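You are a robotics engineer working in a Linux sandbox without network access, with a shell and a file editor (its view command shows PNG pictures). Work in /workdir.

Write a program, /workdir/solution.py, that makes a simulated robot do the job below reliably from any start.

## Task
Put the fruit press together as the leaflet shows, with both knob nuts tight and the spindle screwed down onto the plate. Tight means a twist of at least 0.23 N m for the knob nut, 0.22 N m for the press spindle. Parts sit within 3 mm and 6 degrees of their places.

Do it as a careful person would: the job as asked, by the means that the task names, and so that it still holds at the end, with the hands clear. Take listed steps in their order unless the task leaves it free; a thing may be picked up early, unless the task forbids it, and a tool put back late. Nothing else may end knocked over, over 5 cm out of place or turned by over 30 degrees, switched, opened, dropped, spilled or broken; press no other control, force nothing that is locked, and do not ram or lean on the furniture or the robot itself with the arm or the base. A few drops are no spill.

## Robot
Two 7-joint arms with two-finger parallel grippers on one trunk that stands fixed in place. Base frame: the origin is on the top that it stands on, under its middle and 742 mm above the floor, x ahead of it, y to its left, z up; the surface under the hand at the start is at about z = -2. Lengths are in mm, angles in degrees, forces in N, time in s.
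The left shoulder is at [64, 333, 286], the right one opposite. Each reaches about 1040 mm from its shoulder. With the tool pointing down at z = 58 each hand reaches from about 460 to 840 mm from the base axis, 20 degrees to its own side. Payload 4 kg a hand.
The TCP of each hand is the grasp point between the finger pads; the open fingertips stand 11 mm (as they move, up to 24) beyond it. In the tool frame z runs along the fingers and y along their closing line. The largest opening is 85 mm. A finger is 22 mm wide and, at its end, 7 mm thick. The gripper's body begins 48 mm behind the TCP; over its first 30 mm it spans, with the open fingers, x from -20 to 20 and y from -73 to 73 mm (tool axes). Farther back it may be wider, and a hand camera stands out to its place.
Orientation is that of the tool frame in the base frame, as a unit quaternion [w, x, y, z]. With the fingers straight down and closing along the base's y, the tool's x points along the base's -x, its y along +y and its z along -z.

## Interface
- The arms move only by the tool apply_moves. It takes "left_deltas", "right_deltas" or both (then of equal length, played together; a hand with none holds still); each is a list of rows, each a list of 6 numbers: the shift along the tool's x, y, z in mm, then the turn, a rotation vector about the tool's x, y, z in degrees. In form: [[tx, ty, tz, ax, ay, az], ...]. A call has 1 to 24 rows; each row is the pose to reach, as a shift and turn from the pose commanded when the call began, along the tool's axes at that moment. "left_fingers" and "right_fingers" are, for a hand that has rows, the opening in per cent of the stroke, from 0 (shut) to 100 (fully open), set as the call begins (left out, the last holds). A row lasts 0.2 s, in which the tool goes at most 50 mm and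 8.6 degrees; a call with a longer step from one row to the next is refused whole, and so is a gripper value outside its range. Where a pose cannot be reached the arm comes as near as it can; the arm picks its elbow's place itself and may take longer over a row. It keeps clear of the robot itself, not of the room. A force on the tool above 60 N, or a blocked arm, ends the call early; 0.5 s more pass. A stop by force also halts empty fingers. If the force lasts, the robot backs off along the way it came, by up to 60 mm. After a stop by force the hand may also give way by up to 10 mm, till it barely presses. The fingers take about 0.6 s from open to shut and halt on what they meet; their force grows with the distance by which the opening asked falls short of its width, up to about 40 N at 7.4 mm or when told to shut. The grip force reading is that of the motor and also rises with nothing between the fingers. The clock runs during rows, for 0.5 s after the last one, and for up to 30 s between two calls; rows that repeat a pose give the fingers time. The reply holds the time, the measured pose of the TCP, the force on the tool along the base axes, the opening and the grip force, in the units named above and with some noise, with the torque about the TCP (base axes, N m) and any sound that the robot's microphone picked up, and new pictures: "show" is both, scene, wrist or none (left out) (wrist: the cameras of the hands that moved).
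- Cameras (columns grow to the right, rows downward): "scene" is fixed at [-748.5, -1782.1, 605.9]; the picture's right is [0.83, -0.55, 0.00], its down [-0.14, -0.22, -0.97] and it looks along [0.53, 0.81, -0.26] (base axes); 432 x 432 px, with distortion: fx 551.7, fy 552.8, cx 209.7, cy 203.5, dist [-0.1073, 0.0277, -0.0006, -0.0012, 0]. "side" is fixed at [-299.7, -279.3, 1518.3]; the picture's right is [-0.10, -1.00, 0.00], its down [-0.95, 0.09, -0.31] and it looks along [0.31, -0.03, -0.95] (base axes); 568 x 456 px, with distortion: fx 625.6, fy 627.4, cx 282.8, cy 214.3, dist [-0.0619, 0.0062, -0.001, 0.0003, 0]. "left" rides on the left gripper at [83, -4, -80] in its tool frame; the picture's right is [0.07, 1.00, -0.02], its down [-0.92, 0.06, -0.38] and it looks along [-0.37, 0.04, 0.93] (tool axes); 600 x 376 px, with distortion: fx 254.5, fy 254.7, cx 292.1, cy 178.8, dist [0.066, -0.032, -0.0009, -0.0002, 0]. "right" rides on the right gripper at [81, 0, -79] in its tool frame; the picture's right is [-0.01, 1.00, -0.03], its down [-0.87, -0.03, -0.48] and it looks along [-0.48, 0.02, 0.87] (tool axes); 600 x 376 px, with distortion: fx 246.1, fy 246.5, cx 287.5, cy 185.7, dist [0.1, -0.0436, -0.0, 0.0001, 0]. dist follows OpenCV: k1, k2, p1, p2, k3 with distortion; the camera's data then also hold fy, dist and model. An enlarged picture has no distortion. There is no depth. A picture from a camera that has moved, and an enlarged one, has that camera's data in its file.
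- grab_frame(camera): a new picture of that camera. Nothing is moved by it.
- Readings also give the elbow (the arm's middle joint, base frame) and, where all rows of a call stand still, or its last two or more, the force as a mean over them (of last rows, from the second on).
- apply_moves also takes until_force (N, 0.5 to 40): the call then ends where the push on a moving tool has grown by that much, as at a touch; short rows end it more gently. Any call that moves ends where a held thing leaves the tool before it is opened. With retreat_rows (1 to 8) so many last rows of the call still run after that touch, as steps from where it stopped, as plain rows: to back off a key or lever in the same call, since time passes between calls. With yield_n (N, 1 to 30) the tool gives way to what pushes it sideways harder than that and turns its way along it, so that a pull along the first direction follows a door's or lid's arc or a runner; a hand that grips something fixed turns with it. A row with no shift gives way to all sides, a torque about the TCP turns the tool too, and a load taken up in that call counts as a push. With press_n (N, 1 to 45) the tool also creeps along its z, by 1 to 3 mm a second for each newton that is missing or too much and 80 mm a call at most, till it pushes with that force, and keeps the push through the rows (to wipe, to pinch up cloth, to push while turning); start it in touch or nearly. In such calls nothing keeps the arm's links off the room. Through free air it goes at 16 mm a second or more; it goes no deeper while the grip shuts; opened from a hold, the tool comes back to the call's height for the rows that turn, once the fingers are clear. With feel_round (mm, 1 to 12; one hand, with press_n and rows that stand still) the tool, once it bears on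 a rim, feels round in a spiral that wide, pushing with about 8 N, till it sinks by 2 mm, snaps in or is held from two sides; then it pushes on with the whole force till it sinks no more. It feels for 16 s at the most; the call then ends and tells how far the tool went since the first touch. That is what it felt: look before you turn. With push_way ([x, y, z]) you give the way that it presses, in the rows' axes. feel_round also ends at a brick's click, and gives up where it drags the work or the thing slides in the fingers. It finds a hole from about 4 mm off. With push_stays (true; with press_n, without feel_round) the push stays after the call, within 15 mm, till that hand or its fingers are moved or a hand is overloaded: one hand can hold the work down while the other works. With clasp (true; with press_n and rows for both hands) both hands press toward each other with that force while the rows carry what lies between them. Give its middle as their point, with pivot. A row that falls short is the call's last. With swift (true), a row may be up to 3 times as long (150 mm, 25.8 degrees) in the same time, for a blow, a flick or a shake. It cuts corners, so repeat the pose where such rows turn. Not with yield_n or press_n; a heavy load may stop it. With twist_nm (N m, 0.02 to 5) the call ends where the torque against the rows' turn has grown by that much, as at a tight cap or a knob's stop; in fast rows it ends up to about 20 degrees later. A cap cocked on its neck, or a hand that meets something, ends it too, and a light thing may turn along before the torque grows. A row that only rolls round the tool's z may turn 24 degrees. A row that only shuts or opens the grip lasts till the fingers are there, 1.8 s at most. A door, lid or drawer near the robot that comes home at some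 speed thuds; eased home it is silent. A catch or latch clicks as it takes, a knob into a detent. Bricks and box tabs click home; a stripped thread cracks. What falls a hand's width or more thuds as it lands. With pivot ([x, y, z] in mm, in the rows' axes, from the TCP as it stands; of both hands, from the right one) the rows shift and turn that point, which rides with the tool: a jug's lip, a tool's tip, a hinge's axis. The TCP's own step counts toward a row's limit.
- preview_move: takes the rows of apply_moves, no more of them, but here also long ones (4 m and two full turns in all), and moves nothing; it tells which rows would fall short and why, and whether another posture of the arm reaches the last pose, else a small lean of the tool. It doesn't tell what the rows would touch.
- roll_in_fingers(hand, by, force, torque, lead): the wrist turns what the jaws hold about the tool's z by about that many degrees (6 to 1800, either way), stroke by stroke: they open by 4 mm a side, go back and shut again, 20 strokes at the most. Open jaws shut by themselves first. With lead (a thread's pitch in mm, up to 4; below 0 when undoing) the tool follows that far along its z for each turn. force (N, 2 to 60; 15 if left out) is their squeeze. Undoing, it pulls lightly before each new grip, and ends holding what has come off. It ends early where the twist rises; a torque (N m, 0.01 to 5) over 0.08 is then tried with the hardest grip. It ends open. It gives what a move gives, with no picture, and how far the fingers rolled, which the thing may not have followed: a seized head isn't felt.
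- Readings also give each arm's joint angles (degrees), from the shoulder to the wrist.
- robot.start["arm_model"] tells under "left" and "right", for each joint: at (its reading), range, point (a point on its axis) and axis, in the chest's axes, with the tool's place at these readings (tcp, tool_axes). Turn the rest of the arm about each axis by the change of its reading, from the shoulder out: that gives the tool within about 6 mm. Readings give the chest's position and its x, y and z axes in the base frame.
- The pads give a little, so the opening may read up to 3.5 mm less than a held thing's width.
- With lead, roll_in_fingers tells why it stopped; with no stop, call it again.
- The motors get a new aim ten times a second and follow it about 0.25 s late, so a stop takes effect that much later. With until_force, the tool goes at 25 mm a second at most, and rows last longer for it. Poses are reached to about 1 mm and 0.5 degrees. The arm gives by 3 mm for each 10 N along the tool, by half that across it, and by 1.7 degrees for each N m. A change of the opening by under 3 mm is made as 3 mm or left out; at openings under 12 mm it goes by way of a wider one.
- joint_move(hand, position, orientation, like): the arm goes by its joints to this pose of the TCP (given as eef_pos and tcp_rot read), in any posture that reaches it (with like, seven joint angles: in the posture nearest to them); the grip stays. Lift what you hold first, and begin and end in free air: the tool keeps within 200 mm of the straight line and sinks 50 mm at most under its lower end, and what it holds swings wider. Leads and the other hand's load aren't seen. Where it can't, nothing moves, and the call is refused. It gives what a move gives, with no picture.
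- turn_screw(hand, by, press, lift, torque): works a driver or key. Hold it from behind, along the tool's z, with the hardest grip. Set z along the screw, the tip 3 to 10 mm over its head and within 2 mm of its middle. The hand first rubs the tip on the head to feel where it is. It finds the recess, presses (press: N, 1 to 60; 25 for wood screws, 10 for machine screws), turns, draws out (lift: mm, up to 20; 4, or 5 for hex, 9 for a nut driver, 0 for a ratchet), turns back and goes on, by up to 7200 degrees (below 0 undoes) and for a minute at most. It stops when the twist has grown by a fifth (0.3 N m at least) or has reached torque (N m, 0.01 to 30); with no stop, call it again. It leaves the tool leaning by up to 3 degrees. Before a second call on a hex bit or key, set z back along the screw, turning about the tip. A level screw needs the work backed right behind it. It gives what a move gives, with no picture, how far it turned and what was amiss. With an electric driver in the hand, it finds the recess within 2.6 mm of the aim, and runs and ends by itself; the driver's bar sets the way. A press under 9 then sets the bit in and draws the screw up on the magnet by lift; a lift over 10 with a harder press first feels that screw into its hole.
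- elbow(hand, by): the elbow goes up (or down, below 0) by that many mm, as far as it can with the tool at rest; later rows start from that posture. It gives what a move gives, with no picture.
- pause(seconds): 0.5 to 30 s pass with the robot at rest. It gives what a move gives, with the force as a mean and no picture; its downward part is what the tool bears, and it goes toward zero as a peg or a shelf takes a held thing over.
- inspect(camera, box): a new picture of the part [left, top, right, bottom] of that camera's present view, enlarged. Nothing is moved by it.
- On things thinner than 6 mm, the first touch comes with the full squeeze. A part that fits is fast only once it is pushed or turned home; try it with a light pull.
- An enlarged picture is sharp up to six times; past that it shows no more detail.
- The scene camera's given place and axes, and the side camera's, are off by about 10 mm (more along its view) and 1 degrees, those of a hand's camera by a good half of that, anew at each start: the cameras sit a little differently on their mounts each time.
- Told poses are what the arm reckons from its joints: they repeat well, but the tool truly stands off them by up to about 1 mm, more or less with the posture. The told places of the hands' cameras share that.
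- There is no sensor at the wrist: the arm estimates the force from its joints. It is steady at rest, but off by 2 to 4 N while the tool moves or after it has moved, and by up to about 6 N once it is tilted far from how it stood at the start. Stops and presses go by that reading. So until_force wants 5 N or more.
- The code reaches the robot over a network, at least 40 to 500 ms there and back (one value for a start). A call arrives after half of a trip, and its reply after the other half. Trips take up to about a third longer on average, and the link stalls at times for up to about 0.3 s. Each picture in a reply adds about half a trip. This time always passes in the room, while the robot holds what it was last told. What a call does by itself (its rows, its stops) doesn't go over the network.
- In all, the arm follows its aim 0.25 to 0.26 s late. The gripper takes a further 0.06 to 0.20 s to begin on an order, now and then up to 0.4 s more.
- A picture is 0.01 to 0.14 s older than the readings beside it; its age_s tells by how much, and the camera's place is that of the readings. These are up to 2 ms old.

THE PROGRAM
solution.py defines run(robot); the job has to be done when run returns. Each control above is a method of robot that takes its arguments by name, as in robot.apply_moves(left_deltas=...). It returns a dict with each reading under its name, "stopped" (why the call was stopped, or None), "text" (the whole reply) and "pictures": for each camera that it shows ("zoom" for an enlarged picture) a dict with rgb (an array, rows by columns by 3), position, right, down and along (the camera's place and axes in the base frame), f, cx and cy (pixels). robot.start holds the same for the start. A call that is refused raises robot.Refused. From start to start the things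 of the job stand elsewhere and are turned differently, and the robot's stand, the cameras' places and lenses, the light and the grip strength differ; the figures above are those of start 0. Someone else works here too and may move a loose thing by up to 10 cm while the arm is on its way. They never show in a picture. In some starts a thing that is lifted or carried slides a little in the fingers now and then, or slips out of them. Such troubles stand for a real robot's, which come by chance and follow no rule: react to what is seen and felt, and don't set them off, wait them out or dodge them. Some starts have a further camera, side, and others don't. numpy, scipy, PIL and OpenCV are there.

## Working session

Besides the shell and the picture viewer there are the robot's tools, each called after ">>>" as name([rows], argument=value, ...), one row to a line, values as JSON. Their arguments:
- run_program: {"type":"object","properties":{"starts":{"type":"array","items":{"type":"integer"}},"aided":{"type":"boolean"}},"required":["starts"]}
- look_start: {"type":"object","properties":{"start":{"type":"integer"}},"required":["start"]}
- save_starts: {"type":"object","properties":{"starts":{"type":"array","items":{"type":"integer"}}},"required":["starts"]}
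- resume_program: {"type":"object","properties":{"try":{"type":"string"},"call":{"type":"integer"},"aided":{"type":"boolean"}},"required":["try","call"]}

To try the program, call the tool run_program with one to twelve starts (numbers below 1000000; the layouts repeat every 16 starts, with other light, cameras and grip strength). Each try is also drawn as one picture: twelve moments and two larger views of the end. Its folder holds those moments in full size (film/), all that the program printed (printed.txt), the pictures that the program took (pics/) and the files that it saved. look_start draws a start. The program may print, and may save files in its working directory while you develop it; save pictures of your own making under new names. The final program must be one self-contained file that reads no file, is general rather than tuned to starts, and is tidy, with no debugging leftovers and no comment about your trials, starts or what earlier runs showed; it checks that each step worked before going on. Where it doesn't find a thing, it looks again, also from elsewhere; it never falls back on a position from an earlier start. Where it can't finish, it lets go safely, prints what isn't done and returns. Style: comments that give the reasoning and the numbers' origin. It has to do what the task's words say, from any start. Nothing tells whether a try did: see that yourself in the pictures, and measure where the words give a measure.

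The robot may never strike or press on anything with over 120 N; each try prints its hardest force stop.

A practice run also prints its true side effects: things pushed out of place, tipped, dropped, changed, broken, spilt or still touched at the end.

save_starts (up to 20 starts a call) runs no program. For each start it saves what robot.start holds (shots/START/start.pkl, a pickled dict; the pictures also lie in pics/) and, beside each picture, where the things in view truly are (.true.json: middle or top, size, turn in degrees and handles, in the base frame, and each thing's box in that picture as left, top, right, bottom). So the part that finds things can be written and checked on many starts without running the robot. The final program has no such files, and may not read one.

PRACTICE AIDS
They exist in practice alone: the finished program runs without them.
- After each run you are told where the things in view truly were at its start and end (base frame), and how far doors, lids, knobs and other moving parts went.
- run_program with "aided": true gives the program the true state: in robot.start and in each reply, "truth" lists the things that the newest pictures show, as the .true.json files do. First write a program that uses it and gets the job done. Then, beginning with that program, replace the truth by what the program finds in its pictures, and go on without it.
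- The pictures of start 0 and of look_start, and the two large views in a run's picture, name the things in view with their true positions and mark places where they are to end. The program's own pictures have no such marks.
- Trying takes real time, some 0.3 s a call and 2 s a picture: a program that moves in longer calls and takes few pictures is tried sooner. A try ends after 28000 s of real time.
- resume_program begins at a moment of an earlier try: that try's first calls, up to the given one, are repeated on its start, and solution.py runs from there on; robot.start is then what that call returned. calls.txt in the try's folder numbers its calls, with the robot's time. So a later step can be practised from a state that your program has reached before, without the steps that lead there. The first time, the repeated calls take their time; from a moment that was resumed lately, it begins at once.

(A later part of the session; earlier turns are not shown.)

```bash
cd /workdir && cat src/50_hand.py src/60_things.py; cat dev/tail.py; cat dev/l.sh; cat mk.sh
```

```text
# ------------------------------------------------------------------------------ the hand

STROKE = 85.0


def hand_axes(yaw, tilt=0.0):
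    """Fingers down and the camera on the side `yaw`; a tilt above zero raises the camera.

    The tilt is about the closing line, so the pads stay parallel to upright faces."""
    return turn(z=yaw) @ np.diag([1.0, -1.0, -1.0]) @ turn(y=tilt)


def fingertip(opening):
    """How far the tips stand beyond the TCP: an arc through the stated 11 and 24 mm."""
    return np.sqrt(57.5 ** 2 - (opening / 2 - 5.7) ** 2) - 33.1


def beads(a, b, radius, xs=(0,)):
    """Overlapping spheres (x, y, z, radius) from a to b, repeated at each offset in xs."""
    count = 2 + int(np.linalg.norm(np.subtract(b, a)) / (1.3 * radius))
    return [(p[0] + x, p[1], p[2], radius) for p in np.linspace(a, b, count) for x in xs]


@lru_cache(maxsize=None)
def finger_spheres(opening):
    """The fingers in the tool's frame, as one hand's camera shows those of the other."""
    y, z = opening / 2, fingertip(opening)
    finger = np.array(beads((0, y + 3.7, z - 3.5), (0, y + 3.7, z - 35), 3.9, (-7.3, 0, 7.3))  # pad
                      + beads((0, y + 9, z - 11), (0, y + 9, z - 35), 5, (-3, 3))  # its backing
                      + beads((0, y + 7.5, z - 44), (0, 13, -78), 6.5, (-13, 0, 13))  # inner link
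                      + beads((0, y + 14, z - 46), (0, y + 25, z - 51), 6.5, (-7, 7))  # knuckle
                      + beads((0, y + 25, z - 51), (0, 56 + y / 7, -64 - y / 2), 8, (-3, 3)))  # outer link
    return np.vstack([finger, finger * (1, -1, 1, 1)])


PALM = np.array(beads((0, -22, -70), (0, 22, -70), 21) + beads((0, -22, -90), (0, 22, -90), 21)
                + beads((0, 0, -130), (0, 0, -310), 45)  # coupling and wrist
                + beads((80, -6, -98), (80, 6, -98), 19) + beads((52, -4, -112), (52, 4, -112), 13)  # camera
                + beads((-42, -6, -97), (-42, 6, -97), 14)  # the box opposite it
                + beads((55, -18, -178), (55, 18, -178), 28))  # the housing above it


def fingertip_offset(views):
    """By how much the open fingertips seem out of place, in the tool's frame.

    Far landmarks fix a camera's axes well, but its place only to a millimetre or two."""
    y, z = STROKE / 2 + 0.15, fingertip(STROKE)
    edges = np.array([[(-11, y, z - 30), (-11, y, z - 10)], [(-3, y, z), (9, y, z)],
                      [(11, y + 0.5, z), (11, y + 6.5, z)], [(11, y + 7.5, z - 2), (11, y + 7.5, z - 11)]])
    outline = np.vstack([line(b, a, DARK, 1) for a, b in edges] + [line(a, b, DARK, 1) for a, b in edges * (1, -1, 1)])
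    return settle(lambda x, view: moved(outline, view.tool @ Pose(x)), views, (2, 2, 2), 4)[0]


# ------------------------------------------------------------------------------ the things
# All sizes were measured on the kit with the hand cameras. The whole kit is larger or smaller
# by one common factor, `scale`. A thing's frame lies in the middle of its foot.

Grip = namedtuple("Grip", "pose width opening cost")


def box(x, y, length, width, bottom, top):
    return x, y, length / 2, width / 2, 0, bottom, top


def drum(x, y, radius, bottom, top):
    return x, y, 0, 0, radius, bottom, top


class Thing:
    """Something on the table. `blocks` enclose it; `pattern` is its outline from far above."""

    name, blocks, pattern = "", (), None
    symmetry = 1  # how many turns about its axis look alike; 0 for a round thing
    sag = 0.3  # by how many degrees it may droop across the pads
    swivel = 1.5  # by how many degrees it may swing between them
    rise = 25  # by how much it must be lifted to come free of its place
    play = 2.0  # by how much it may miss its counterpart and still slide in
    slack = 4.0  # by how much it may then seem too high

    def __init__(self, pose, scale=1.0):
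        self.pose, self.scale = pose, scale
        self.stood = pose  # where it was last picked up
        self.lost = False  # it has left the fingers unasked, or wasn't where it had been put

    def outline(self, eye):
        """What an eye at this point of the thing's own frame sees of it."""
        return self.pattern

    def at(self, x=0.0, y=0.0, z=0.0, yaw=0.0):
        return self.pose @ upright(self.scale * np.array([x, y, z]), yaw)

    @property
    def height(self):
        return self.scale * max(block[6] for block in self.blocks)

    @property
    def radius(self):
        return self.scale * max(np.hypot(abs(x) + a, abs(y) + b) + r for x, y, a, b, r, _, _ in self.blocks)

    def distance(self, points, solid_below=True):
        """From points to its surface. To a hand that comes from above, all under it is solid."""
        blocks = np.array(self.blocks, float)
        p = self.pose.inverse()(points)[..., None, :] / self.scale
        off = np.abs(p[..., :2] - blocks[:, :2]) - blocks[:, 2:4]
        side = np.linalg.norm(np.maximum(off, 0), axis=-1) + np.minimum(off.max(-1), 0) - blocks[:, 4]
        under = -np.inf if solid_below else blocks[:, 5] - p[..., 2]
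        return self.scale * np.maximum(np.maximum(side, under), p[..., 2] - blocks[:, 6]).min(-1)

    def rims(self):
        """Points round the upper and lower edges of its blocks, in its own frame."""
        around = np.array([heading(a)[:2] for a in np.arange(0, 360, 22.5)])
        square = around / np.abs(around).max(1, keepdims=True)
        return self.scale * np.array([(*p, z) for x, y, a, b, r, bottom, top in self.blocks
                                      for p in (x, y) + square * (a, b) + around * r for z in (bottom, top)])

    def pinch(self, tip, yaw, tilt, width, spare, cost=0.0):
        """A grip on `width` with the middle of the fingertips at `tip`, from `spare` mm wider."""
        axes, width = hand_axes(yaw, tilt), width * self.scale
        return Grip(Pose(self.scale * np.array(tip) - fingertip(width) * axes[:, 2], axes),
                    width, width + spare, cost + abs(tilt) / 12)


def slanted(depth, yaw, tilt):
    """The way from a point between the pads to the fingertips `depth` beyond it."""
    return depth * hand_axes(yaw, tilt)[:, 2]


class Press(Thing):
    """The base with its pan and posts; x points from the spout to the notch in the rim."""

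    name = "press base"
    BOARD, FLOOR, RIM, SHOULDER, STUD = 20.7, 26, 45.1, 168, 202  # heights
    POSTS = (-103, 103)
    blocks = [box(7, 0, 193, 250, 0, BOARD), drum(0, 0, 80, 0, FLOOR), box(-95, 0, 34, 24, 0, 40),
              *[drum(0, y, r, 0, top) for y in POSTS for r, top in ((14, 29), (8, 168), (4, 202))]]
    board = np.vstack([rectangle((7, 0, BOARD), 193, 249.7, WARM, step=6),
                       *[arc((7.4 + x, y, 21.2), 5.5, -WARM, count=8) for x in (-81, 81) for y in (-108.7, 108.7)]])
    pattern = np.vstack([board, arc(RIM * UP, 79.8, -WARM, count=80), rectangle((-92, 0, 29), 25, 16, -WARM),
                         *[arc((0, y, z), r, RED, count=12) for y in POSTS for z, r in ((29, 14), (166, 8))]])

    def outline(self, eye):
        parts = [self.board, arc(self.RIM * UP, 79.75, ANY, 90, 140), arc(self.RIM * UP, 79.75, ANY, -90, 140)]
        for y in self.POSTS:
            parts += [rod((0, y, 40), (0, y, 161), 7.9, eye, RED, 5), rod((0, y, 174), (0, y, 198), 3.9, eye, ANY)]
        return np.vstack(parts)


class Stud(Thing):
    """The threaded end of a post; its frame lies in the middle of its top face."""

    name, symmetry = "post's stud", 0
    blocks = [drum(0, 0, 4, -10, 0)]

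    def outline(self, eye):
        return np.vstack([arc(0 * UP, 3.0, ANY, count=24), rod(-9 * UP, -2 * UP, 4.0, eye, ANY, 1)])


class Ring(Thing):
    """The stave ring; x points to its blue tab."""

    name = "stave ring"
    TOP, SLOTS = 23, 52
    blocks = [drum(0, 0, 74, 0, TOP), box(85, 0, 22, 22, 15, TOP)]
    hole = np.vstack([arc(TOP * UP, 41, DARK, 0, 140, 20), arc(TOP * UP, 41, DARK, 180, 140, 20),
                      line((8, -35, TOP), (8, 35, TOP), BRIGHT), line((-8, 35, TOP), (-8, -35, TOP), BRIGHT)])
    face = np.vstack([hole, arc(TOP * UP, 74, BRIGHT, 180, 335, 60),
                      *[rectangle(52 * heading(a) + 23 * UP, 9.9, 25.3, DARK, a, 4) for a in range(0, 360, 45)]])
    pattern = np.vstack([face, rectangle((85, 0, TOP), 22, 22, -WARM, step=1.5)])
    filled = False  # the staves hide its slots, and shade its hole

    def outline(self, eye):
        if not self.filled:
            return self.face
        tab = rectangle((85, 0, self.TOP), 22, 22, ANY, step=1.5)
        return np.vstack([edge(self.hole[:, :3], self.hole[:, 3:6], ANY), arc(self.TOP * UP, 74, BRIGHT, 180, 335, 90),
                          tab[tab[:, 0] > 76]])

    def grips(self):
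        """By the bar across its middle. The bar runs from post to post, and so the hand must
        lean or stand off the middle for its camera to pass."""
        return [self.pinch(slanted(9, yaw, tilt) + (0, y, 16), yaw, tilt, 16, 10, abs(y) / 20)
                for yaw in (90, -90) for tilt in range(-20, 26, 5) for y in (0, -6, 6, -12, 12)]


def stave_section(thickness, z):
    """Flat on the inside, and outside an arc round the basket's middle."""
    bow = [(thickness - 4.5 - 2.5 * (y / 17) ** 2, y, z) for y in (-17, -8.5, 0, 8.5, 17)]
    return np.array([(-4.5, -17, z), *bow, (-4.5, 17, z)])


class Stave(Thing):
    """A stave; x points to its curved outer side, and its frame lies under the tenon."""

    name, rise, play, slack = "stave", 30, 0.7, 8
    TENON, SHOULDER, TOP = 18, 85, 118
    blocks = [box(0, 0, 9, 24, 0, TENON), box(3.3, 0, 15.6, 34, TENON, SHOULDER), box(1, 0, 11, 34, SHOULDER, TOP)]
    PROFILE = np.array([(15.6, TENON), (15.6, SHOULDER), (11, SHOULDER), (11, 108), (6.5, TOP)])  # thickness, height
    pattern = polygon(stave_section(6.5, TOP), WARM)

    def encloses(self, points):
        """Whether points of its own frame lie a quarter of a millimetre or more within its body."""
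        x, y, z = np.moveaxis(points, -1, 0)
        outside = np.interp(z, self.PROFILE[:, 1], self.PROFILE[:, 0]) - 4.5 - 2.5 * (y / 17) ** 2
        return np.min([x + 4.5, outside - x, 17 - np.abs(y), z - self.TENON, self.TOP - z], axis=0) > 0.25

    def outline(self, eye):
        """Its silhouette, its top face and the seam at the shoulder; the other creases hardly show."""
        tenon = np.array([(-4.5, -12, 0), (4.5, -12, 0), (4.5, 12, 0), (-4.5, 12, 0)])
        tenon = solid([tenon, tenon + self.TENON * UP], eye, 1.2)
        seam = stave_section(11, self.SHOULDER)[[5, 6, 0, 1]]
        edges = np.vstack([solid([stave_section(*level) for level in self.PROFILE], eye, 1.5), tenon[tenon[:, 2] < 16],
                           *[line(a, b, ANY, 1.5) for a, b in zip(seam, seam[1:])]])
        sight = unit(eye - edges[:, :3])[:, None] * np.arange(1, 60)[:, None]
        hidden, backed = (self.encloses(edges[:, None, :3] + way * sight).any(1) for way in (1, -1))
        level = (edges[:, 2] == self.TOP) | (edges[:, 2] == self.SHOULDER) & (edges[:, 0] < 4)
        return edges[~hidden & (level | ~backed)]

    def grips(self):
        """By the faces of its upper end, or, where no neighbour is in the way, by its edges."""
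        return [self.pinch(slanted(12, yaw, tilt) + (1, 0, 103), yaw, tilt, width, 10, cost)
                for yaw, width, cost in ((90, 11, 0), (-90, 11, 0), (0, 34, 0.5), (180, 34, 0.5))
                for tilt in range(-48, 49, 8)]


class Rack(Thing):
    name, symmetry = "stave rack", 2
    SEATS = [(27.7 * side, y, 4, 90 - 90 * side) for side in (-1, 1) for y in (-75, -25, 25, 75)]
    blocks = [box(0, 0, 100, 210, 0, 22)]
    pattern = np.vstack([rectangle(22 * UP, 100, 210, DARK, step=5),
                         *[moved(Stave.pattern, upright(seat[:3], seat[3])) for seat in SEATS]])


class Hoop(Thing):
    name, symmetry, sag = "iron hoop", 0, 3.0
    INNER, OUTER, TOP, BEVEL = 59.0, 62.15, 22.2, 1.5
    blocks = [drum(0, 0, OUTER, 0, TOP)]
    # From afar and aslant, the thin wall looks like a band some 10 mm wide.
    pattern = np.vstack([arc(11 * UP, 66, DARK, count=60), arc(11 * UP, 55.5, BRIGHT, count=60)])

    def distance(self, points, solid_below=True):
        inside = self.scale * self.INNER - np.linalg.norm(self.pose.inverse()(points)[..., :2], axis=-1)
        return np.maximum(super().distance(points, solid_below), inside)

    def outline(self, eye):
        near, away = bearing(eye), np.hypot(eye[0], eye[1])
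        if away < max(self.INNER, eye[2] / 3):  # from overhead, its upper rim is all that the staves leave in sight
            return np.vstack([arc(self.TOP * UP, self.OUTER, DARK - WARM, count=60),
                              arc(self.TOP * UP, self.INNER + self.BEVEL, DARK, count=60)])
        outer, inner = (2 * np.degrees(np.arccos(min(0.99, r / away))) for r in (self.OUTER, self.INNER))
        return np.vstack([arc(z * UP, r, cue, middle, 0.92 * span, int(span / 5)) for z, r, cue, middle, span in (
            (0, self.OUTER, DARK, near, outer), (self.TOP, self.OUTER, DARK, near + 180, 360 - outer),
            (self.TOP - self.BEVEL, self.INNER, BRIGHT, near, inner),
            (self.BEVEL, self.INNER, BRIGHT, near + 180, 360 - inner))])

    def grips(self):
        """By the upper 9 mm of its wall, so that the rest can pass over the staves' bevels."""
        return [self.pinch(60.65 * heading(a) + 13 * UP, a + side, tilt, 3, 16, abs(tilt) / 5)
                for a in range(0, 360, 20) for side in (90, -90) for tilt in (0, -12, 12)]


class Plate(Thing):
    name, symmetry = "pressing plate", 0
    TOP = 103
    blocks = [drum(0, 0, 44, 0, 14), drum(0, 0, 13, 14, TOP)]
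    pattern = np.vstack([arc(14 * UP, 44, WARM, count=50), arc(TOP * UP, 13, YELLOW, count=30)])

    def outline(self, eye):
        cap = arc(102.5 * UP, 13, ANY)
        if np.hypot(eye[0], eye[1]) < 30:  # from overhead, the cap hides the stem
            return np.vstack([cap, arc(13.5 * UP, 43.8, ANY, count=24)])
        return np.vstack([cap, arc(13.5 * UP, 43.8, ANY, count=50), rod(30 * UP, 98 * UP, 13, eye, ANY)])

    def grips(self):
        return [self.pinch(slanted(11, yaw, tilt) + 91 * UP, yaw, tilt, 26, 14)
                for yaw in range(0, 360, 20) for tilt in range(-30, 31, 10)]


class Beam(Thing):
    name, symmetry, play = "cross beam", 2, 1.2
    TOP, BUSH = 24, 32
    blocks = [box(0, 0, 36, 244, 0, TOP), drum(0, 0, 14, TOP, BUSH)]
    pattern = np.vstack([rectangle(TOP * UP, 36, 244, RED, step=5), arc(BUSH * UP, 14, YELLOW, count=20)])

    def outline(self, eye):
        return np.vstack([rectangle(self.TOP * UP, 35.6, 243.6, ANY, step=4), arc(self.BUSH * UP, 14.1, ANY),
                          arc(self.BUSH * UP, 9.6, ANY, count=24),
                          *[arc((0, y, self.TOP), 4.65, ANY, count=16) for y in Press.POSTS]])

    def grips(self):
        return [self.pinch(slanted(8, yaw, tilt) + (0, y, 14), yaw, tilt, 36, 14, abs(y) / 20)
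                for yaw in (90, -90) for tilt in range(-30, 31, 10) for y in (0, -30, 30, -55, 55)]


class Nut(Thing):
    name, symmetry, play = "knob nut", 0, 1.2
    TOP = 18
    LEAD_IN, PITCH = 3.2, 1.3  # how far it drops onto its stud unturned, and then with each turn
    CREEP = 2.0  # a turn in degrees that adds some 0.3 N m once it is seated
    SCATTER = 0.2  # N m; of the twist's readings once it is seated
    DUCK = 0  # by how much the open fingers must rise to turn back round it
    blocks = [drum(0, 0, 17, 0, TOP)]
    pattern = np.vstack([arc(14 * UP, 16.5, DARK, count=30), arc(TOP * UP, 9, WARM, count=30)])

    def outline(self, eye):
        return np.vstack([arc(self.TOP * UP, 9.05, BRIGHT + WARM / 2), arc(self.TOP * UP, 4.26, ANY, count=18)])

    def grips(self):
        """A lowered camera sees the brass ring almost edge on, so that is a last resort."""
        return [self.pinch(slanted(6, yaw, tilt) + (10 + abs(tilt) / 7) * UP, yaw, tilt, 33, 14, min(tilt, 0) ** 2 / 250)
                for yaw in range(0, 360, 20) for tilt in range(-40, 51, 10)]


class Spindle(Thing):
    """The press spindle; x runs along its handle."""

    name, symmetry, rise, play = "press spindle", 2, 48, 1.2
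    sag = swivel = 0  # it hangs plumb, which is truer than what its short hub can show
    HANDLE, TOP = 84, 96
    LEAD_IN, PITCH, CREEP, SCATTER, DUCK = 5, 7.4, 0.7, 0.06, 30
    blocks = [drum(0, 0, 7, 0, 72), drum(0, 0, 12, 72, TOP), box(0, 0, 110, 16, 76, 92)]
    pattern = np.vstack([rectangle((34, 0, 86), 42, 16, YELLOW), rectangle((-34, 0, 86), 42, 16, YELLOW),
                         arc(TOP * UP, 12, -WARM, count=30)])

    def outline(self, eye):
        """Hub and handle only; the handle hides the shaft from a hand that holds it."""
        parts = [arc(self.TOP * UP, 11.25, ANY)]
        for side in (-1, 1):
            parts += [rod((24 * side, 0, self.HANDLE), (50 * side, 0, self.HANDLE), 8, eye, ANY, 2),
                      moved(arc(0 * UP, 7, ANY, 180 * (side * eye[0] < 0), 120, 10),
                            Pose((54.5 * side, 0, self.HANDLE), turn(y=90)))]
        return np.vstack(parts)

    def grips(self):
        """By the hub, with the handle passing between the pads."""
        return [self.pinch(slanted(11, yaw, tilt) + self.HANDLE * UP, yaw, tilt, 24, 14)
                for yaw in (0, 180) for tilt in range(-32, 33, 8)]


class Block(Thing):
    """The block in which the spindle stands, its tip 6 above the table."""

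    name, symmetry = "spindle's block", 4
    blocks = [box(0, 0, 80, 80, 0, 42)]
    pattern = np.vstack([rectangle(42 * UP, 80, 80, WARM, step=5), arc(102 * UP, 12, -WARM, count=30)])


class Leaflet(Thing):
    """The leaflet's stand, a tent whose front rises from x = -100 to the ridge at x = 0."""

    name = "leaflet"
    blocks = [box(0, 0, 215 * (1 - z / 290), 460, 0, z + 32) for z in range(0, 280, 32)]
    pattern = np.vstack([line((-100, 215, 0), (-100, -215, 0), BRIGHT, 6),
                         *[line((x + 12 * g, 218 * g, 2.76 * (x + 100)), (x - 12 * g, 218 * g, 2.76 * (x + 100)), BRIGHT, 2)
                           for x in (-88, -64, -40) for g in (-1, 1)]])


class Pole(Thing):
    """The robot's camera pole with its foot and bracket; it leans backward."""

    blocks = [drum(0, 0, 60, 0, 20), drum(0, 0, 48, 0, 80), box(-20, 0, 170, 60, 0, 135), box(-120, 0, 260, 50, 0, 1500)]


class Column(Thing):
    """An arm's foot up to its shoulder, with the 15 mm that the robot itself keeps clear of it."""

    blocks = [box(0, 0, 106, 106, 0, 10), drum(0, 0, 62, 0, 340)]


class ParkedArm(Thing):
    blocks = [drum(0, 0, 65, 0, 1500)]


# ---- dev harness
import pickle,time,os,traceback
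np.set_printoptions(suppress=True,precision=2,linewidth=200)
_LOG=open('log.txt','w');_N=[0];_CL=[0,0]
def log(*a):print(f'[{_CL[1]} {_CL[0]:.0f}s]',*a,file=_LOG,flush=True)
_print=print
def print(*a,**k):
    if 'file' in k:return _print(*a,**k)
    log('P',*a)
    if VERBOSE or str(a[0]).startswith(('Trouble','Not done','The press','END','left')):_print(*a,**k)
VERBOSE=False
class _Robot:
    def __init__(s,r):s.r=r;s.start=r.start;s.Refused=r.Refused
    def __getstate__(s):return {}
    def __setstate__(s,d):pass
    def __getattr__(s,n):
        if n.startswith('__'):raise AttributeError(n)
        def f(**k):
            try:r=getattr(s.r,n)(**k)
            except s.Refused as e:log('  REFUSED',n,e);raise
            _CL[0]=r.get('clock',_CL[0]);_CL[1]+=1
            if r.get('truth'):_TR[:]=r['truth']
            h=k.get('hand') or ('left' if 'left_deltas' in k else 'right')
            if n not in('inspect','grab_frame','preview_move'):
                rows=k.get(h+'_deltas');o={a:(round(b,1) if isinstance(b,float) else b) for a,b in k.items() if a not in('left_deltas','right_deltas','hand','position','orientation','like')}
                t=[l for l in r['text'].split('\n') if l and not l.startswith(('left_','right_','chest','clock','left joints','right joints'))]
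                log('   ',n[:5],h[0],(len(rows),np.round(rows[-1],1).tolist()) if rows else '',o or '','->',r[h+'_eef_pos'],'F',r[h+'_ft_force'],'Tz',r[h+'_torque'][2],'op',r[h+'_opening'],r[h+'_grip_force'],'q3',r[h+'_joint angles'][2],'q7',r[h+'_joint angles'][6],r['stopped'] or '',t or '')
            return r
        return f
_TR=[];_LAST={}
_settle=settle
def settle(trace,views,*a,**k):
    x,sup=_settle(trace,views,*a,**k);w=weakest(views[0],trace(x,views[0]),sup[0])
    if w<_LAST.get('w',0):return x,sup
    _LAST.update(w=w,x=x,sup=sup[0],o=trace(x,views[0]),v=views[0],all=[(v,trace(x,v),u) for v,u in zip(views,sup)]);return x,sup
_MID={'stave':(3.2,0,59),'stave ring':(11,0,11.5),'iron hoop':(0,0,11.1),'pressing plate':(0,0,51.5),'cross beam':(0,0,16),'knob nut':(0,0,9),'press spindle':(0,0,48)}
def _err(thing,pose):
    T=[t for t in _TR if t['name']==thing.name]
    if not T or thing.name not in _MID:return ''
    m=pose(thing.scale*np.array(_MID[thing.name]));t=min(T,key=lambda t:np.linalg.norm(t['centre']-m));return f"TRUE-fit {(t['centre']-m).round(1).tolist()} tilt {t['tilt']}"
_measure=Bench.measure
def _m(self,arm,thing,spread,reach,frame=None,*a,**k):
    _LAST.clear();p0=thing.pose;pose,seen=_measure(self,arm,thing,spread,reach,frame,*a,**k);_N[0]+=1
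    for i,(v,o,su) in enumerate(_LAST.get('all',[])):
        _N[0]+=i>0;im=v.rgb[:,:,::-1].copy()
        for p,u in zip(v.project(o[:,:3]),su):
            if abs(p).max()<5000:cv2.circle(im,tuple(np.round(p*16).astype(int).tolist()),16,(0,255,0) if u>0 else (0,0,255),-1,cv2.LINE_AA,4)
        cv2.putText(im,f'{_N[0]} {seen:.2f}',(5,22),0,0.7,(0,255,255),2);cv2.imwrite(f'f{_N[0]:03d}.jpg',im)
        rgb=v.rgb;v.rgb=cv2.imencode('.jpg',rgb[:,:,::-1],[1,97,cv2.IMWRITE_JPEG_SAMPLING_FACTOR,cv2.IMWRITE_JPEG_SAMPLING_FACTOR_444])[1]
        with open('fits.pkl','ab') as f:_dump(dict(n=_N[0],view=v,things=self.things,thing=thing,opening=arm.opening,spread=spread,reach=reach,frame=frame,held=arm.load is thing,pose=pose,seen=seen,truth=list(_TR)),f)
        v.rgb=rgb
    log('  fit',_N[0],thing.name,'HELD' if arm.load is thing else '',f'{seen:.2f}',len(_LAST.get('o',[])),'x',_LAST.get('x'),'at',pose.p,f'yaw {pose.yaw:.1f} lean {pose.lean:.1f}',f'({len(a[0])} guesses)' if a and len(a[0])>1 else '',_err(thing,pose))
    return pose,seen
Bench.measure=_m
class _P(pickle.Pickler):
    def persistent_id(s,o):
        if isinstance(o,type) and globals().get(o.__name__) is o and o.__module__==Pose.__module__:return o.__name__
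        if isinstance(o,_Robot):return '_R'
        if isinstance(o,Chart):return '_NONE'
class _U(pickle.Unpickler):
    def persistent_load(s,n):return globals()[n]
_NONE=None
def _dump(o,f):_P(f).dump(o)
def checkpoint(job,name):
    log('CHECKPOINT',name,_CL[1])
    with open(f'ck_{name}.pkl','wb') as f:_dump(job,f)
def restore(path):
    job=_U(open(path,'rb')).load()
    for a in job.arms:a.read(_R.start)
    return job
_take=Job.take
def _t(self,thing,plan,*a,**k):
    g=plan.grip.pose;log('TAKE',thing.name,thing.pose.p,plan.arm.name,f'cost {plan.cost:.1f} grip',g.p,f'yaw {g.yaw:.0f} tilt {np.degrees(np.arcsin(g.R[2,0])):.0f}');return _take(self,thing,plan,*a,**k)
Job.take=_t
_pin=Bench.pinpoint
def _p(self,thing,stance):
    _LAST.clear();r=_pin(self,thing,stance);S=[]
    for v,o,u in _LAST.get('all',[]):
        _N[0]+=1;im=v.rgb[:,:,::-1].copy();S.append(weakest(v,o,u))
        for p,w in zip(v.project(o[:,:3]),u):
            if abs(p).max()<5000:cv2.circle(im,tuple(np.round(p*16).astype(int).tolist()),16,(0,255,0) if w>0 else (0,0,255),-1,cv2.LINE_AA,4)
        cv2.putText(im,f'{_N[0]} {S[-1]:.2f}',(5,22),0,0.7,(0,255,255),2);cv2.imwrite(f'f{_N[0]:03d}.jpg',im)
        rgb=v.rgb;v.rgb=cv2.imencode('.jpg',rgb[:,:,::-1],[1,97,cv2.IMWRITE_JPEG_SAMPLING_FACTOR,cv2.IMWRITE_JPEG_SAMPLING_FACTOR_444])[1]
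        with open('fits.pkl','ab') as f:_dump(dict(n=_N[0],view=v,things=self.things,thing=thing,opening=85,pin=True,held=False,pose=thing.pose,seen=S[-1],truth=list(_TR)),f)
        v.rgb=rgb
    log('  pin',_N[0],thing.name,np.array(S),'x',_LAST.get('x'),'at',thing.pose.p);return r
Bench.pinpoint=_p
_work=Job.work
def _w(self,name,step,tries=3):
    _JOB[:]=[self]
    checkpoint(self,name.split(' ',1)[1].replace(' ','') if name.startswith('the') else name.replace(' ',''));log('STEP',name);return _work(self,name,step,tries)
Job.work=_w
def finish(job,first,last=99,tries=2):
    steps=job.steps()[first:last]
    while steps and job.work(*steps[0],tries):del steps[0]
    print('left',[n for n,_ in steps])
_JOB=[]
def verdict(job):
    T={}
    for cam in ('scene',job.arms[0].name):
        for t in _R.grab_frame(camera=cam)['truth']:T[t['name'],tuple(t['centre'])]=t
    if not hasattr(job,'studs'):return
    s=job.scale;P=job.press.pose;o=[];W={}
    N={'stave ring':[(11,0,37.5)],'iron hoop':[(0,0,127.1)],'pressing plate':[(0,0,100.5)],'cross beam':[(0,0,184)],'knob nut':[(0,y,201) for y in(-103,103)],'press spindle':[(0,0,200)],'stave':[55.25*heading(a)+90*UP for a in range(0,360,45)]}
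    for t in T.values():
        if t['name'] in N:
            d=min((P.inverse()(t['centre'])-s*np.array(n) for n in N[t['name']]),key=np.linalg.norm);W.setdefault(t['name'],[]).append((np.linalg.norm(d),t['tilt']));log('end',t['name'],d,t['tilt'])
    print('END',' '.join(f"{k.split()[-1]}{len(v) if len(N[k])>1 else ''}:{max(a for a,_ in v):.1f}/{max(b for _,b in v)}" for k,v in W.items()))
_run=run
def run(robot):
    global _R
    _R=_Robot(robot);t=time.time()
    try:(globals().get('main') or _run)(_R)
    except Exception:log(traceback.format_exc());_print(traceback.format_exc()[-600:])
    if _TR and _JOB:verdict(_JOB[0])
    log('real',round(time.time()-t),'cpu',round(time.process_time()),'MB',__import__('resource').getrusage(0).ru_maxrss//1024)
#!/bin/bash
# l.sh run pattern before after [nth]: compact log excerpt
L=/workdir/runs/$1/log.txt; a=$(grep -n "$2" $L | sed -n "${5:-1}p" | cut -d: -f1); sed -n "$((a-($3))),$((a+$4))p" $L | sed -E "s/'push_way': \[[^]]*\]//; s/ +/ /g; s/(left|right)_fingers/f/; s/\.0([],])/\1/g; s/-0([],])/0\1/g; s/, /,/g; s/ [0-9]+s\]/]/; s/apply //; s/ q3.* q7 [-0-9.]+//; s/'//g" | cut -c1-170
#!/bin/bash
# mk.sh [experiment.py] : dev build ; mk.sh final : clean build
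cd /workdir
if [ "$1" = final ]; then cat src/*.py > solution.py; else cat src/*.py dev/tail.py $1 > solution.py; fi
python3 -m py_compile solution.py
```

```bash
cd /workdir && dev/l.sh 058_start25 "Trouble" 25 3 | cut -c1-220; cat runs/058_start25/printed.txt | head -20; ls runs/058_start25 | grep -v '^f[0-9]'
```

```text
[106] r (5,[11,0.3,17.6,0,0.4,0.1]) -> [367.1,-135,153.6] F [-1.6,1.4,1.5] Tz 0.15 op 10.5 44.7 
[107] fit 27 stave ring 0.88 154 x [-0.32 0.58 0.14 0. 0. -0.2 ] at [ 360.92 -185.98 16.18] yaw 0.5 lean 0.0 TRUE-fit [0.3,-0.1,0.6] tilt 0
[108] fit 28 stave HELD 0.95 177 x [-0.02 -0.29 0.38 0.02 -0.2 0.12] at [ 360.69 -135.36 42.65] yaw 90.8 lean 0.3 TRUE-fit [0.6,0.4,0.6] tilt 0
[109] r (9,[14,0.1,22.6,0,0,0]) {until_force: 12} -> [367.6,-134.8,132.5] F [-2.8,-0.9,2.2] Tz 0.04 op 10.5 44.9 stopped in row 9 (right hand): the force on the tool chan
[110] fit 29 stave HELD 0.96 136 x [-0.03 0.35 -0.55 -0.03 -0.25 0.04] at [ 360.89 -135.06 21.04] yaw 90.9 lean 0.1 TRUE-fit [1.2,0,0.2] tilt 0
[111] r (4,[0,0,0,0,0,0]) {f: 24.4} -> [367.5,-134.7,132.5] F [-2.1,-0.6,1.6] Tz 0.04 op 20.8 0.0 
[112] r (7,[-37.1,-0.5,-59.3,0,0,0]) -> [366.8,-134.9,202.4] F [0.2,0.5,2.1] Tz 0.07 op 20.8 0.0 
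[113] fit 30 stave 0.92 172 x [-0.04 -0.42 -0.14 0. 0. -0.03] at [ 360.87 -135.12 20.94] yaw 90.9 lean 0.0 TRUE-fit [1.2,0,0.3] tilt 0
[113] CHECKPOINT stave3 113
[113] STEP stave 3
[113] TAKE stave [ 178.92 -384.55 -6.15] left cost 14.5 grip [ -2.22 0. 111.97] yaw 0 tilt 16
[114] r (3,[-22,-0.3,-35.1,0,0,0]) -> [366.7,-134.9,244.1] F [-1.9,-0.7,1.2] Tz -0.02 op 20.8 0.1 
[115] joint r -> [371.4,-329.8,400.2] F [0.6,0.7,0] Tz 0.04 op 20.8 0.0 
[116] r (2,[0,0,0,0,0,0]) -> [371.7,-329.3,399.9] F [0.6,0.6,0] Tz 0.04 op 20.8 0.0 
[117] joint r -> [405.1,-329.3,1200.6] F [-5.6,0.5,4.5] Tz 0.25 op 20.8 0.1 
[118] joint l -> [371.4,329.8,400.1] F [0.2,0.8,1] Tz -0.01 op 85.2 0.1 
[119] joint l -> [180.2,-383.5,184.3] F [-0.1,2,-1] Tz -0.09 op 85.2 0.0 
[120] l (2,[-2.2,0,7.8,0,0,0]) {f: 50.9} -> [181,-382.7,175.6] F [-1.9,1.1,0.1] Tz 0.01 op 43.2 0.1 
[121] fit 31 stave 0.98 146 x [-0.45 -0.17 0.14 0. 0. -0.96] at [ 179.18 -384.15 -6.01] yaw -145.0 lean 0.0 TRUE-fit [-0.6,-0.1,1.3] tilt 0
[122] l (8,[-9.2,0.1,30.5,-0.3,0,0.9]) {until_force: 12} -> [181.1,-382.8,143.6] F [-1.7,0.6,1.6] Tz 0.06 op 43.2 0.0 
[123] fit 32 stave 0.91 146 x [-0.08 0.11 0.23 0. 0. 0.02] at [ 179.31 -384.19 -5.78] yaw -144.9 lean 0.0 TRUE-fit [-0.7,0,1] tilt 0
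[124] l (9,[-10.5,-0.1,36.3,0,0,0]) {until_force: 12} -> [181,-382.6,105.5] F [-2.2,1.1,-0.3] Tz 0.14 op 43.2 0.1 
[125] l (4,[0,0,0,0,0,0]) {f: 0.0} -> [181,-382.9,106.1] F [-2,1.3,0.1] Tz 0.14 op 33.2 45.1 
[126] l (8,[16.5,0,-57.7,0,0,0]) -> [181.2,-382.8,166.1] F [-1.8,0,-1] Tz 0.07 op 33.2 45.1 
[127] fit 33 stave HELD 0.92 139 x [-0.05 0.03 0.28 -0.15 -0.13 0.04] at [ 179.23 -383.99 54.5 ] yaw -144.9 lean 0.2 TRUE-fit [0.1,-0.2,0.7] tilt 0
[127] P Trouble with stave 3: the left hand has no clear way
[128] l (7,[8.3,0,-28.8,0,0,0]) -> [181.2,-382.8,195.9] F [0.4,1.5,-0.2] Tz -0.01 op 33.2 44.5 
[128] P Trouble with stave 3: the left hand has no clear way
[129] l (6,[8.3,0,-28.8,0,0,0]) -> [181.1,-382.6,225.6] F [-0.9,0.3,-1.9] Tz 0.13 op 33.2 45.5 
Trouble with stave 3: the left hand has no clear way
Trouble with stave 3: the left hand has no clear way
Trouble with stave 3: the left hand has no clear way
Trouble with clearing the hands: the left hand did not arrive (out of reach)
Not done: stave 3, stave 4, stave 5, stave 6, stave 7, stave 8, the hoop, the plate, the beam, knob nut 1, knob nut 2, the spindle
END ring:0.9/0 stave8:285.2/0 hoop:501.3/0 plate:200.5/0 beam:310.5/0 nut2:440.4/0 spindle:413.5/0
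calls.txt
ck_clearingthehands.pkl
ck_findingtheparts.pkl
ck_lettinggo.pkl
ck_stave1.pkl
ck_stave2.pkl
ck_stave3.pkl
ck_stavering.pkl
film
film.png
fits.pkl
log.txt
pics
printed.txt
solution.py
```

```bash
cd /workdir && cat dev/f.py; cat dev/h.py; dev/l.sh 058_start25 "Trouble" 0 25 | cut -c1-220; cat src/10_geometry.py | head -70
```

```text
from data import *
import data
_R=_NONE=None
class _U(pickle.Unpickler):
    def persistent_load(s,n):return globals()[n]
def fits(run):
    F={}
    with open(f'/workdir/runs/{run}/fits.pkl','rb') as f:
        while True:
            try:d=_U(f).load()
            except EOFError:return F
            d['view'].rgb=cv2.imdecode(d['view'].rgb,1)[:,:,::-1].copy();F[d['n']]=d
def ck(run,name):return _U(open(f'/workdir/runs/{run}/ck_{name}.pkl','rb')).load()
def tr(robot,job,s):
    arm=job.arms[0];r=robot.grab_frame(camera=arm.name);c=job.press.at(z=26).p
    T=r['truth'];h=[t for t in T if t['name']=='iron hoop'];g=[t for t in T if t['name']=='stave ring']
    st=sorted((round((bearing(np.array(t['centre'])-c)-job.ring.pose.yaw)%360/45)%8,round(np.linalg.norm((t['centre']-c)[:2])-55.3*job.scale),t['tilt'],round(t['centre'][2]-c[2]-65*job.scale)) for t in T if t['name']=='stave')
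    print(s,h and ((h[0]['centre']-c-(90+11.1)*job.scale*UP).round(1).tolist(),h[0]['tilt']),g and ((g[0]['centre']-upright(c,g[0]['yaw']+90)(job.scale*np.array((11,0,11.5)))).round(1).tolist(),round(wrap(g[0]['yaw']-job.press.pose.yaw,90),1)),len(st),' '.join(f'{a}:{b}/{t}'+(f'/z{z}' if abs(z)>1 else '') for a,b,t,z in st if t>1 or abs(z)>1))
def spy(robot,job):
    global print,VERBOSE
    VERBOSE=True
    p=print
    def q(*a,**k):
        p(*a,**k)
        if a and isinstance(a[0],str) and a[0] in('hoop','pressed','pinched','plate'):tr(robot,job,'   true')
    print=q
[127] P Trouble with stave 3: the left hand has no clear way
[128] l (7,[8.3,0,-28.8,0,0,0]) -> [181.2,-382.8,195.9] F [0.4,1.5,-0.2] Tz -0.01 op 33.2 44.5 
[128] P Trouble with stave 3: the left hand has no clear way
[129] l (6,[8.3,0,-28.8,0,0,0]) -> [181.1,-382.6,225.6] F [-0.9,0.3,-1.9] Tz 0.13 op 33.2 45.5 
[129] P Trouble with stave 3: the left hand has no clear way
[129] CHECKPOINT clearingthehands 129
[129] STEP clearing the hands
[130] l (7,[8.3,0,-28.8,0,0,0]) -> [180.2,-381,250.5] F [-0.5,0,-0.6] Tz -0.08 op 33.2 44.9 [left hand out of reach,approached as far as the arm can: row 6 (row 6: joint 
[131] l (3,[1.9,-2.1,-5.4,-0.4,-0.2,-0.2]) -> [180.3,-380.9,252.3] F [-2.3,2.3,-0.5] Tz 0.04 op 33.2 44.9 [left hand out of reach,approached as far as the arm can: row 2 
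[131] P Trouble with clearing the hands: the left hand did not arrive (out of reach)
[131] CHECKPOINT lettinggo 131
[131] STEP letting go
[132] l (24,[-32.7,0.8,112,0,0,0]) {until_force: 12} -> [180.8,-380.7,135.4] F [-1.4,3.1,1.6] Tz 0.16 op 33.2 44.9 
[133] l (7,[-9.5,0.2,32.7,0,0,0]) {until_force: 12} -> [180.7,-381.2,106] F [-0.8,2.9,5.8] Tz 0.05 op 33.2 44.5 
[134] l (4,[0,0,0,0,0,0]) {f: 50.9} -> [180.7,-381.1,106.1] F [-0.9,1.7,0.6] Tz 0.06 op 44.0 0.0 
[135] l (7,[19.6,-0.5,-67.2,0,0,0]) -> [180.7,-380.6,171.7] F [-1.7,1.4,-0.6] Tz 0.03 op 44.0 0.0 
[135] P Not done: stave 3,stave 4,stave 5,stave 6,stave 7,stave 8,the hoop,the plate,the beam,knob nut 1,knob nut 2,the spindle
[137] end stave ring [0.47 0.51 0.51] 0
[137] end stave [-151.21 -156.53 -25.87] 0
[137] end stave [0.17 0.71 0.13] 0
[137] end stave [ -95.73 -238.58 -25.87] 0
[137] end stave [-106.72 -263.26 -25.87] 0
[137] end stave [-100.58 -123.47 -25.87] 0
[137] end stave [ -73.33 -163.99 -25.87] 0
[137] end stave [ -84.33 -188.67 -25.87] 0
[137] end stave [1.24 0.63 0.13] 0
from collections import Counter, namedtuple
from contextlib import contextmanager
from functools import lru_cache, partial
from itertools import product

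import cv2
import numpy as np
from scipy import fft
from scipy.ndimage import gaussian_filter
from scipy.optimize import least_squares, linear_sum_assignment
from scipy.spatial import Delaunay
from scipy.spatial.transform import Rotation

UP = np.array([0.0, 0.0, 1.0])


class Trouble(Exception):
    """A step did not work; the message tells what was seen or felt."""


# ------------------------------------------------------------------------------ geometry

def wrap(angle, period=360.0):
    return (angle + period / 2) % period - period / 2


def unit(v):
    return v / np.maximum(np.linalg.norm(v, axis=-1, keepdims=True), 1e-9)


def apart(a, b):
    """The distance between points as seen from above."""
    return np.linalg.norm((a - b)[..., :2], axis=-1)


def bearing(v):
    return float(np.degrees(np.arctan2(v[1], v[0])))


def heading(angle):
    return np.array([np.cos(np.radians(angle)), np.sin(np.radians(angle)), 0.0])


def turn(x=0.0, y=0.0, z=0.0):
    """The matrix of a rotation vector given in degrees."""
    return cv2.Rodrigues(np.radians(np.array([x, y, z], float)))[0]


def turn_vector(matrix):
    return Rotation.from_matrix(matrix).as_rotvec(degrees=True)


class Pose:
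    """A place and its axes; `a @ b` chains two poses, `a(points)` maps points."""

    def __init__(self, p=(0, 0, 0), R=np.eye(3)):
        self.p, self.R = np.array(p, float), np.array(R, float)

    def __matmul__(self, other):
        return Pose(self(other.p), self.R @ other.R)

    def __call__(self, points):
        return np.asarray(points, float) @ self.R.T + self.p

    def inverse(self):
        return Pose(-self.R.T @ self.p, self.R.T)

    def shifted(self, by):
        return Pose(self.p + by, self.R)
```

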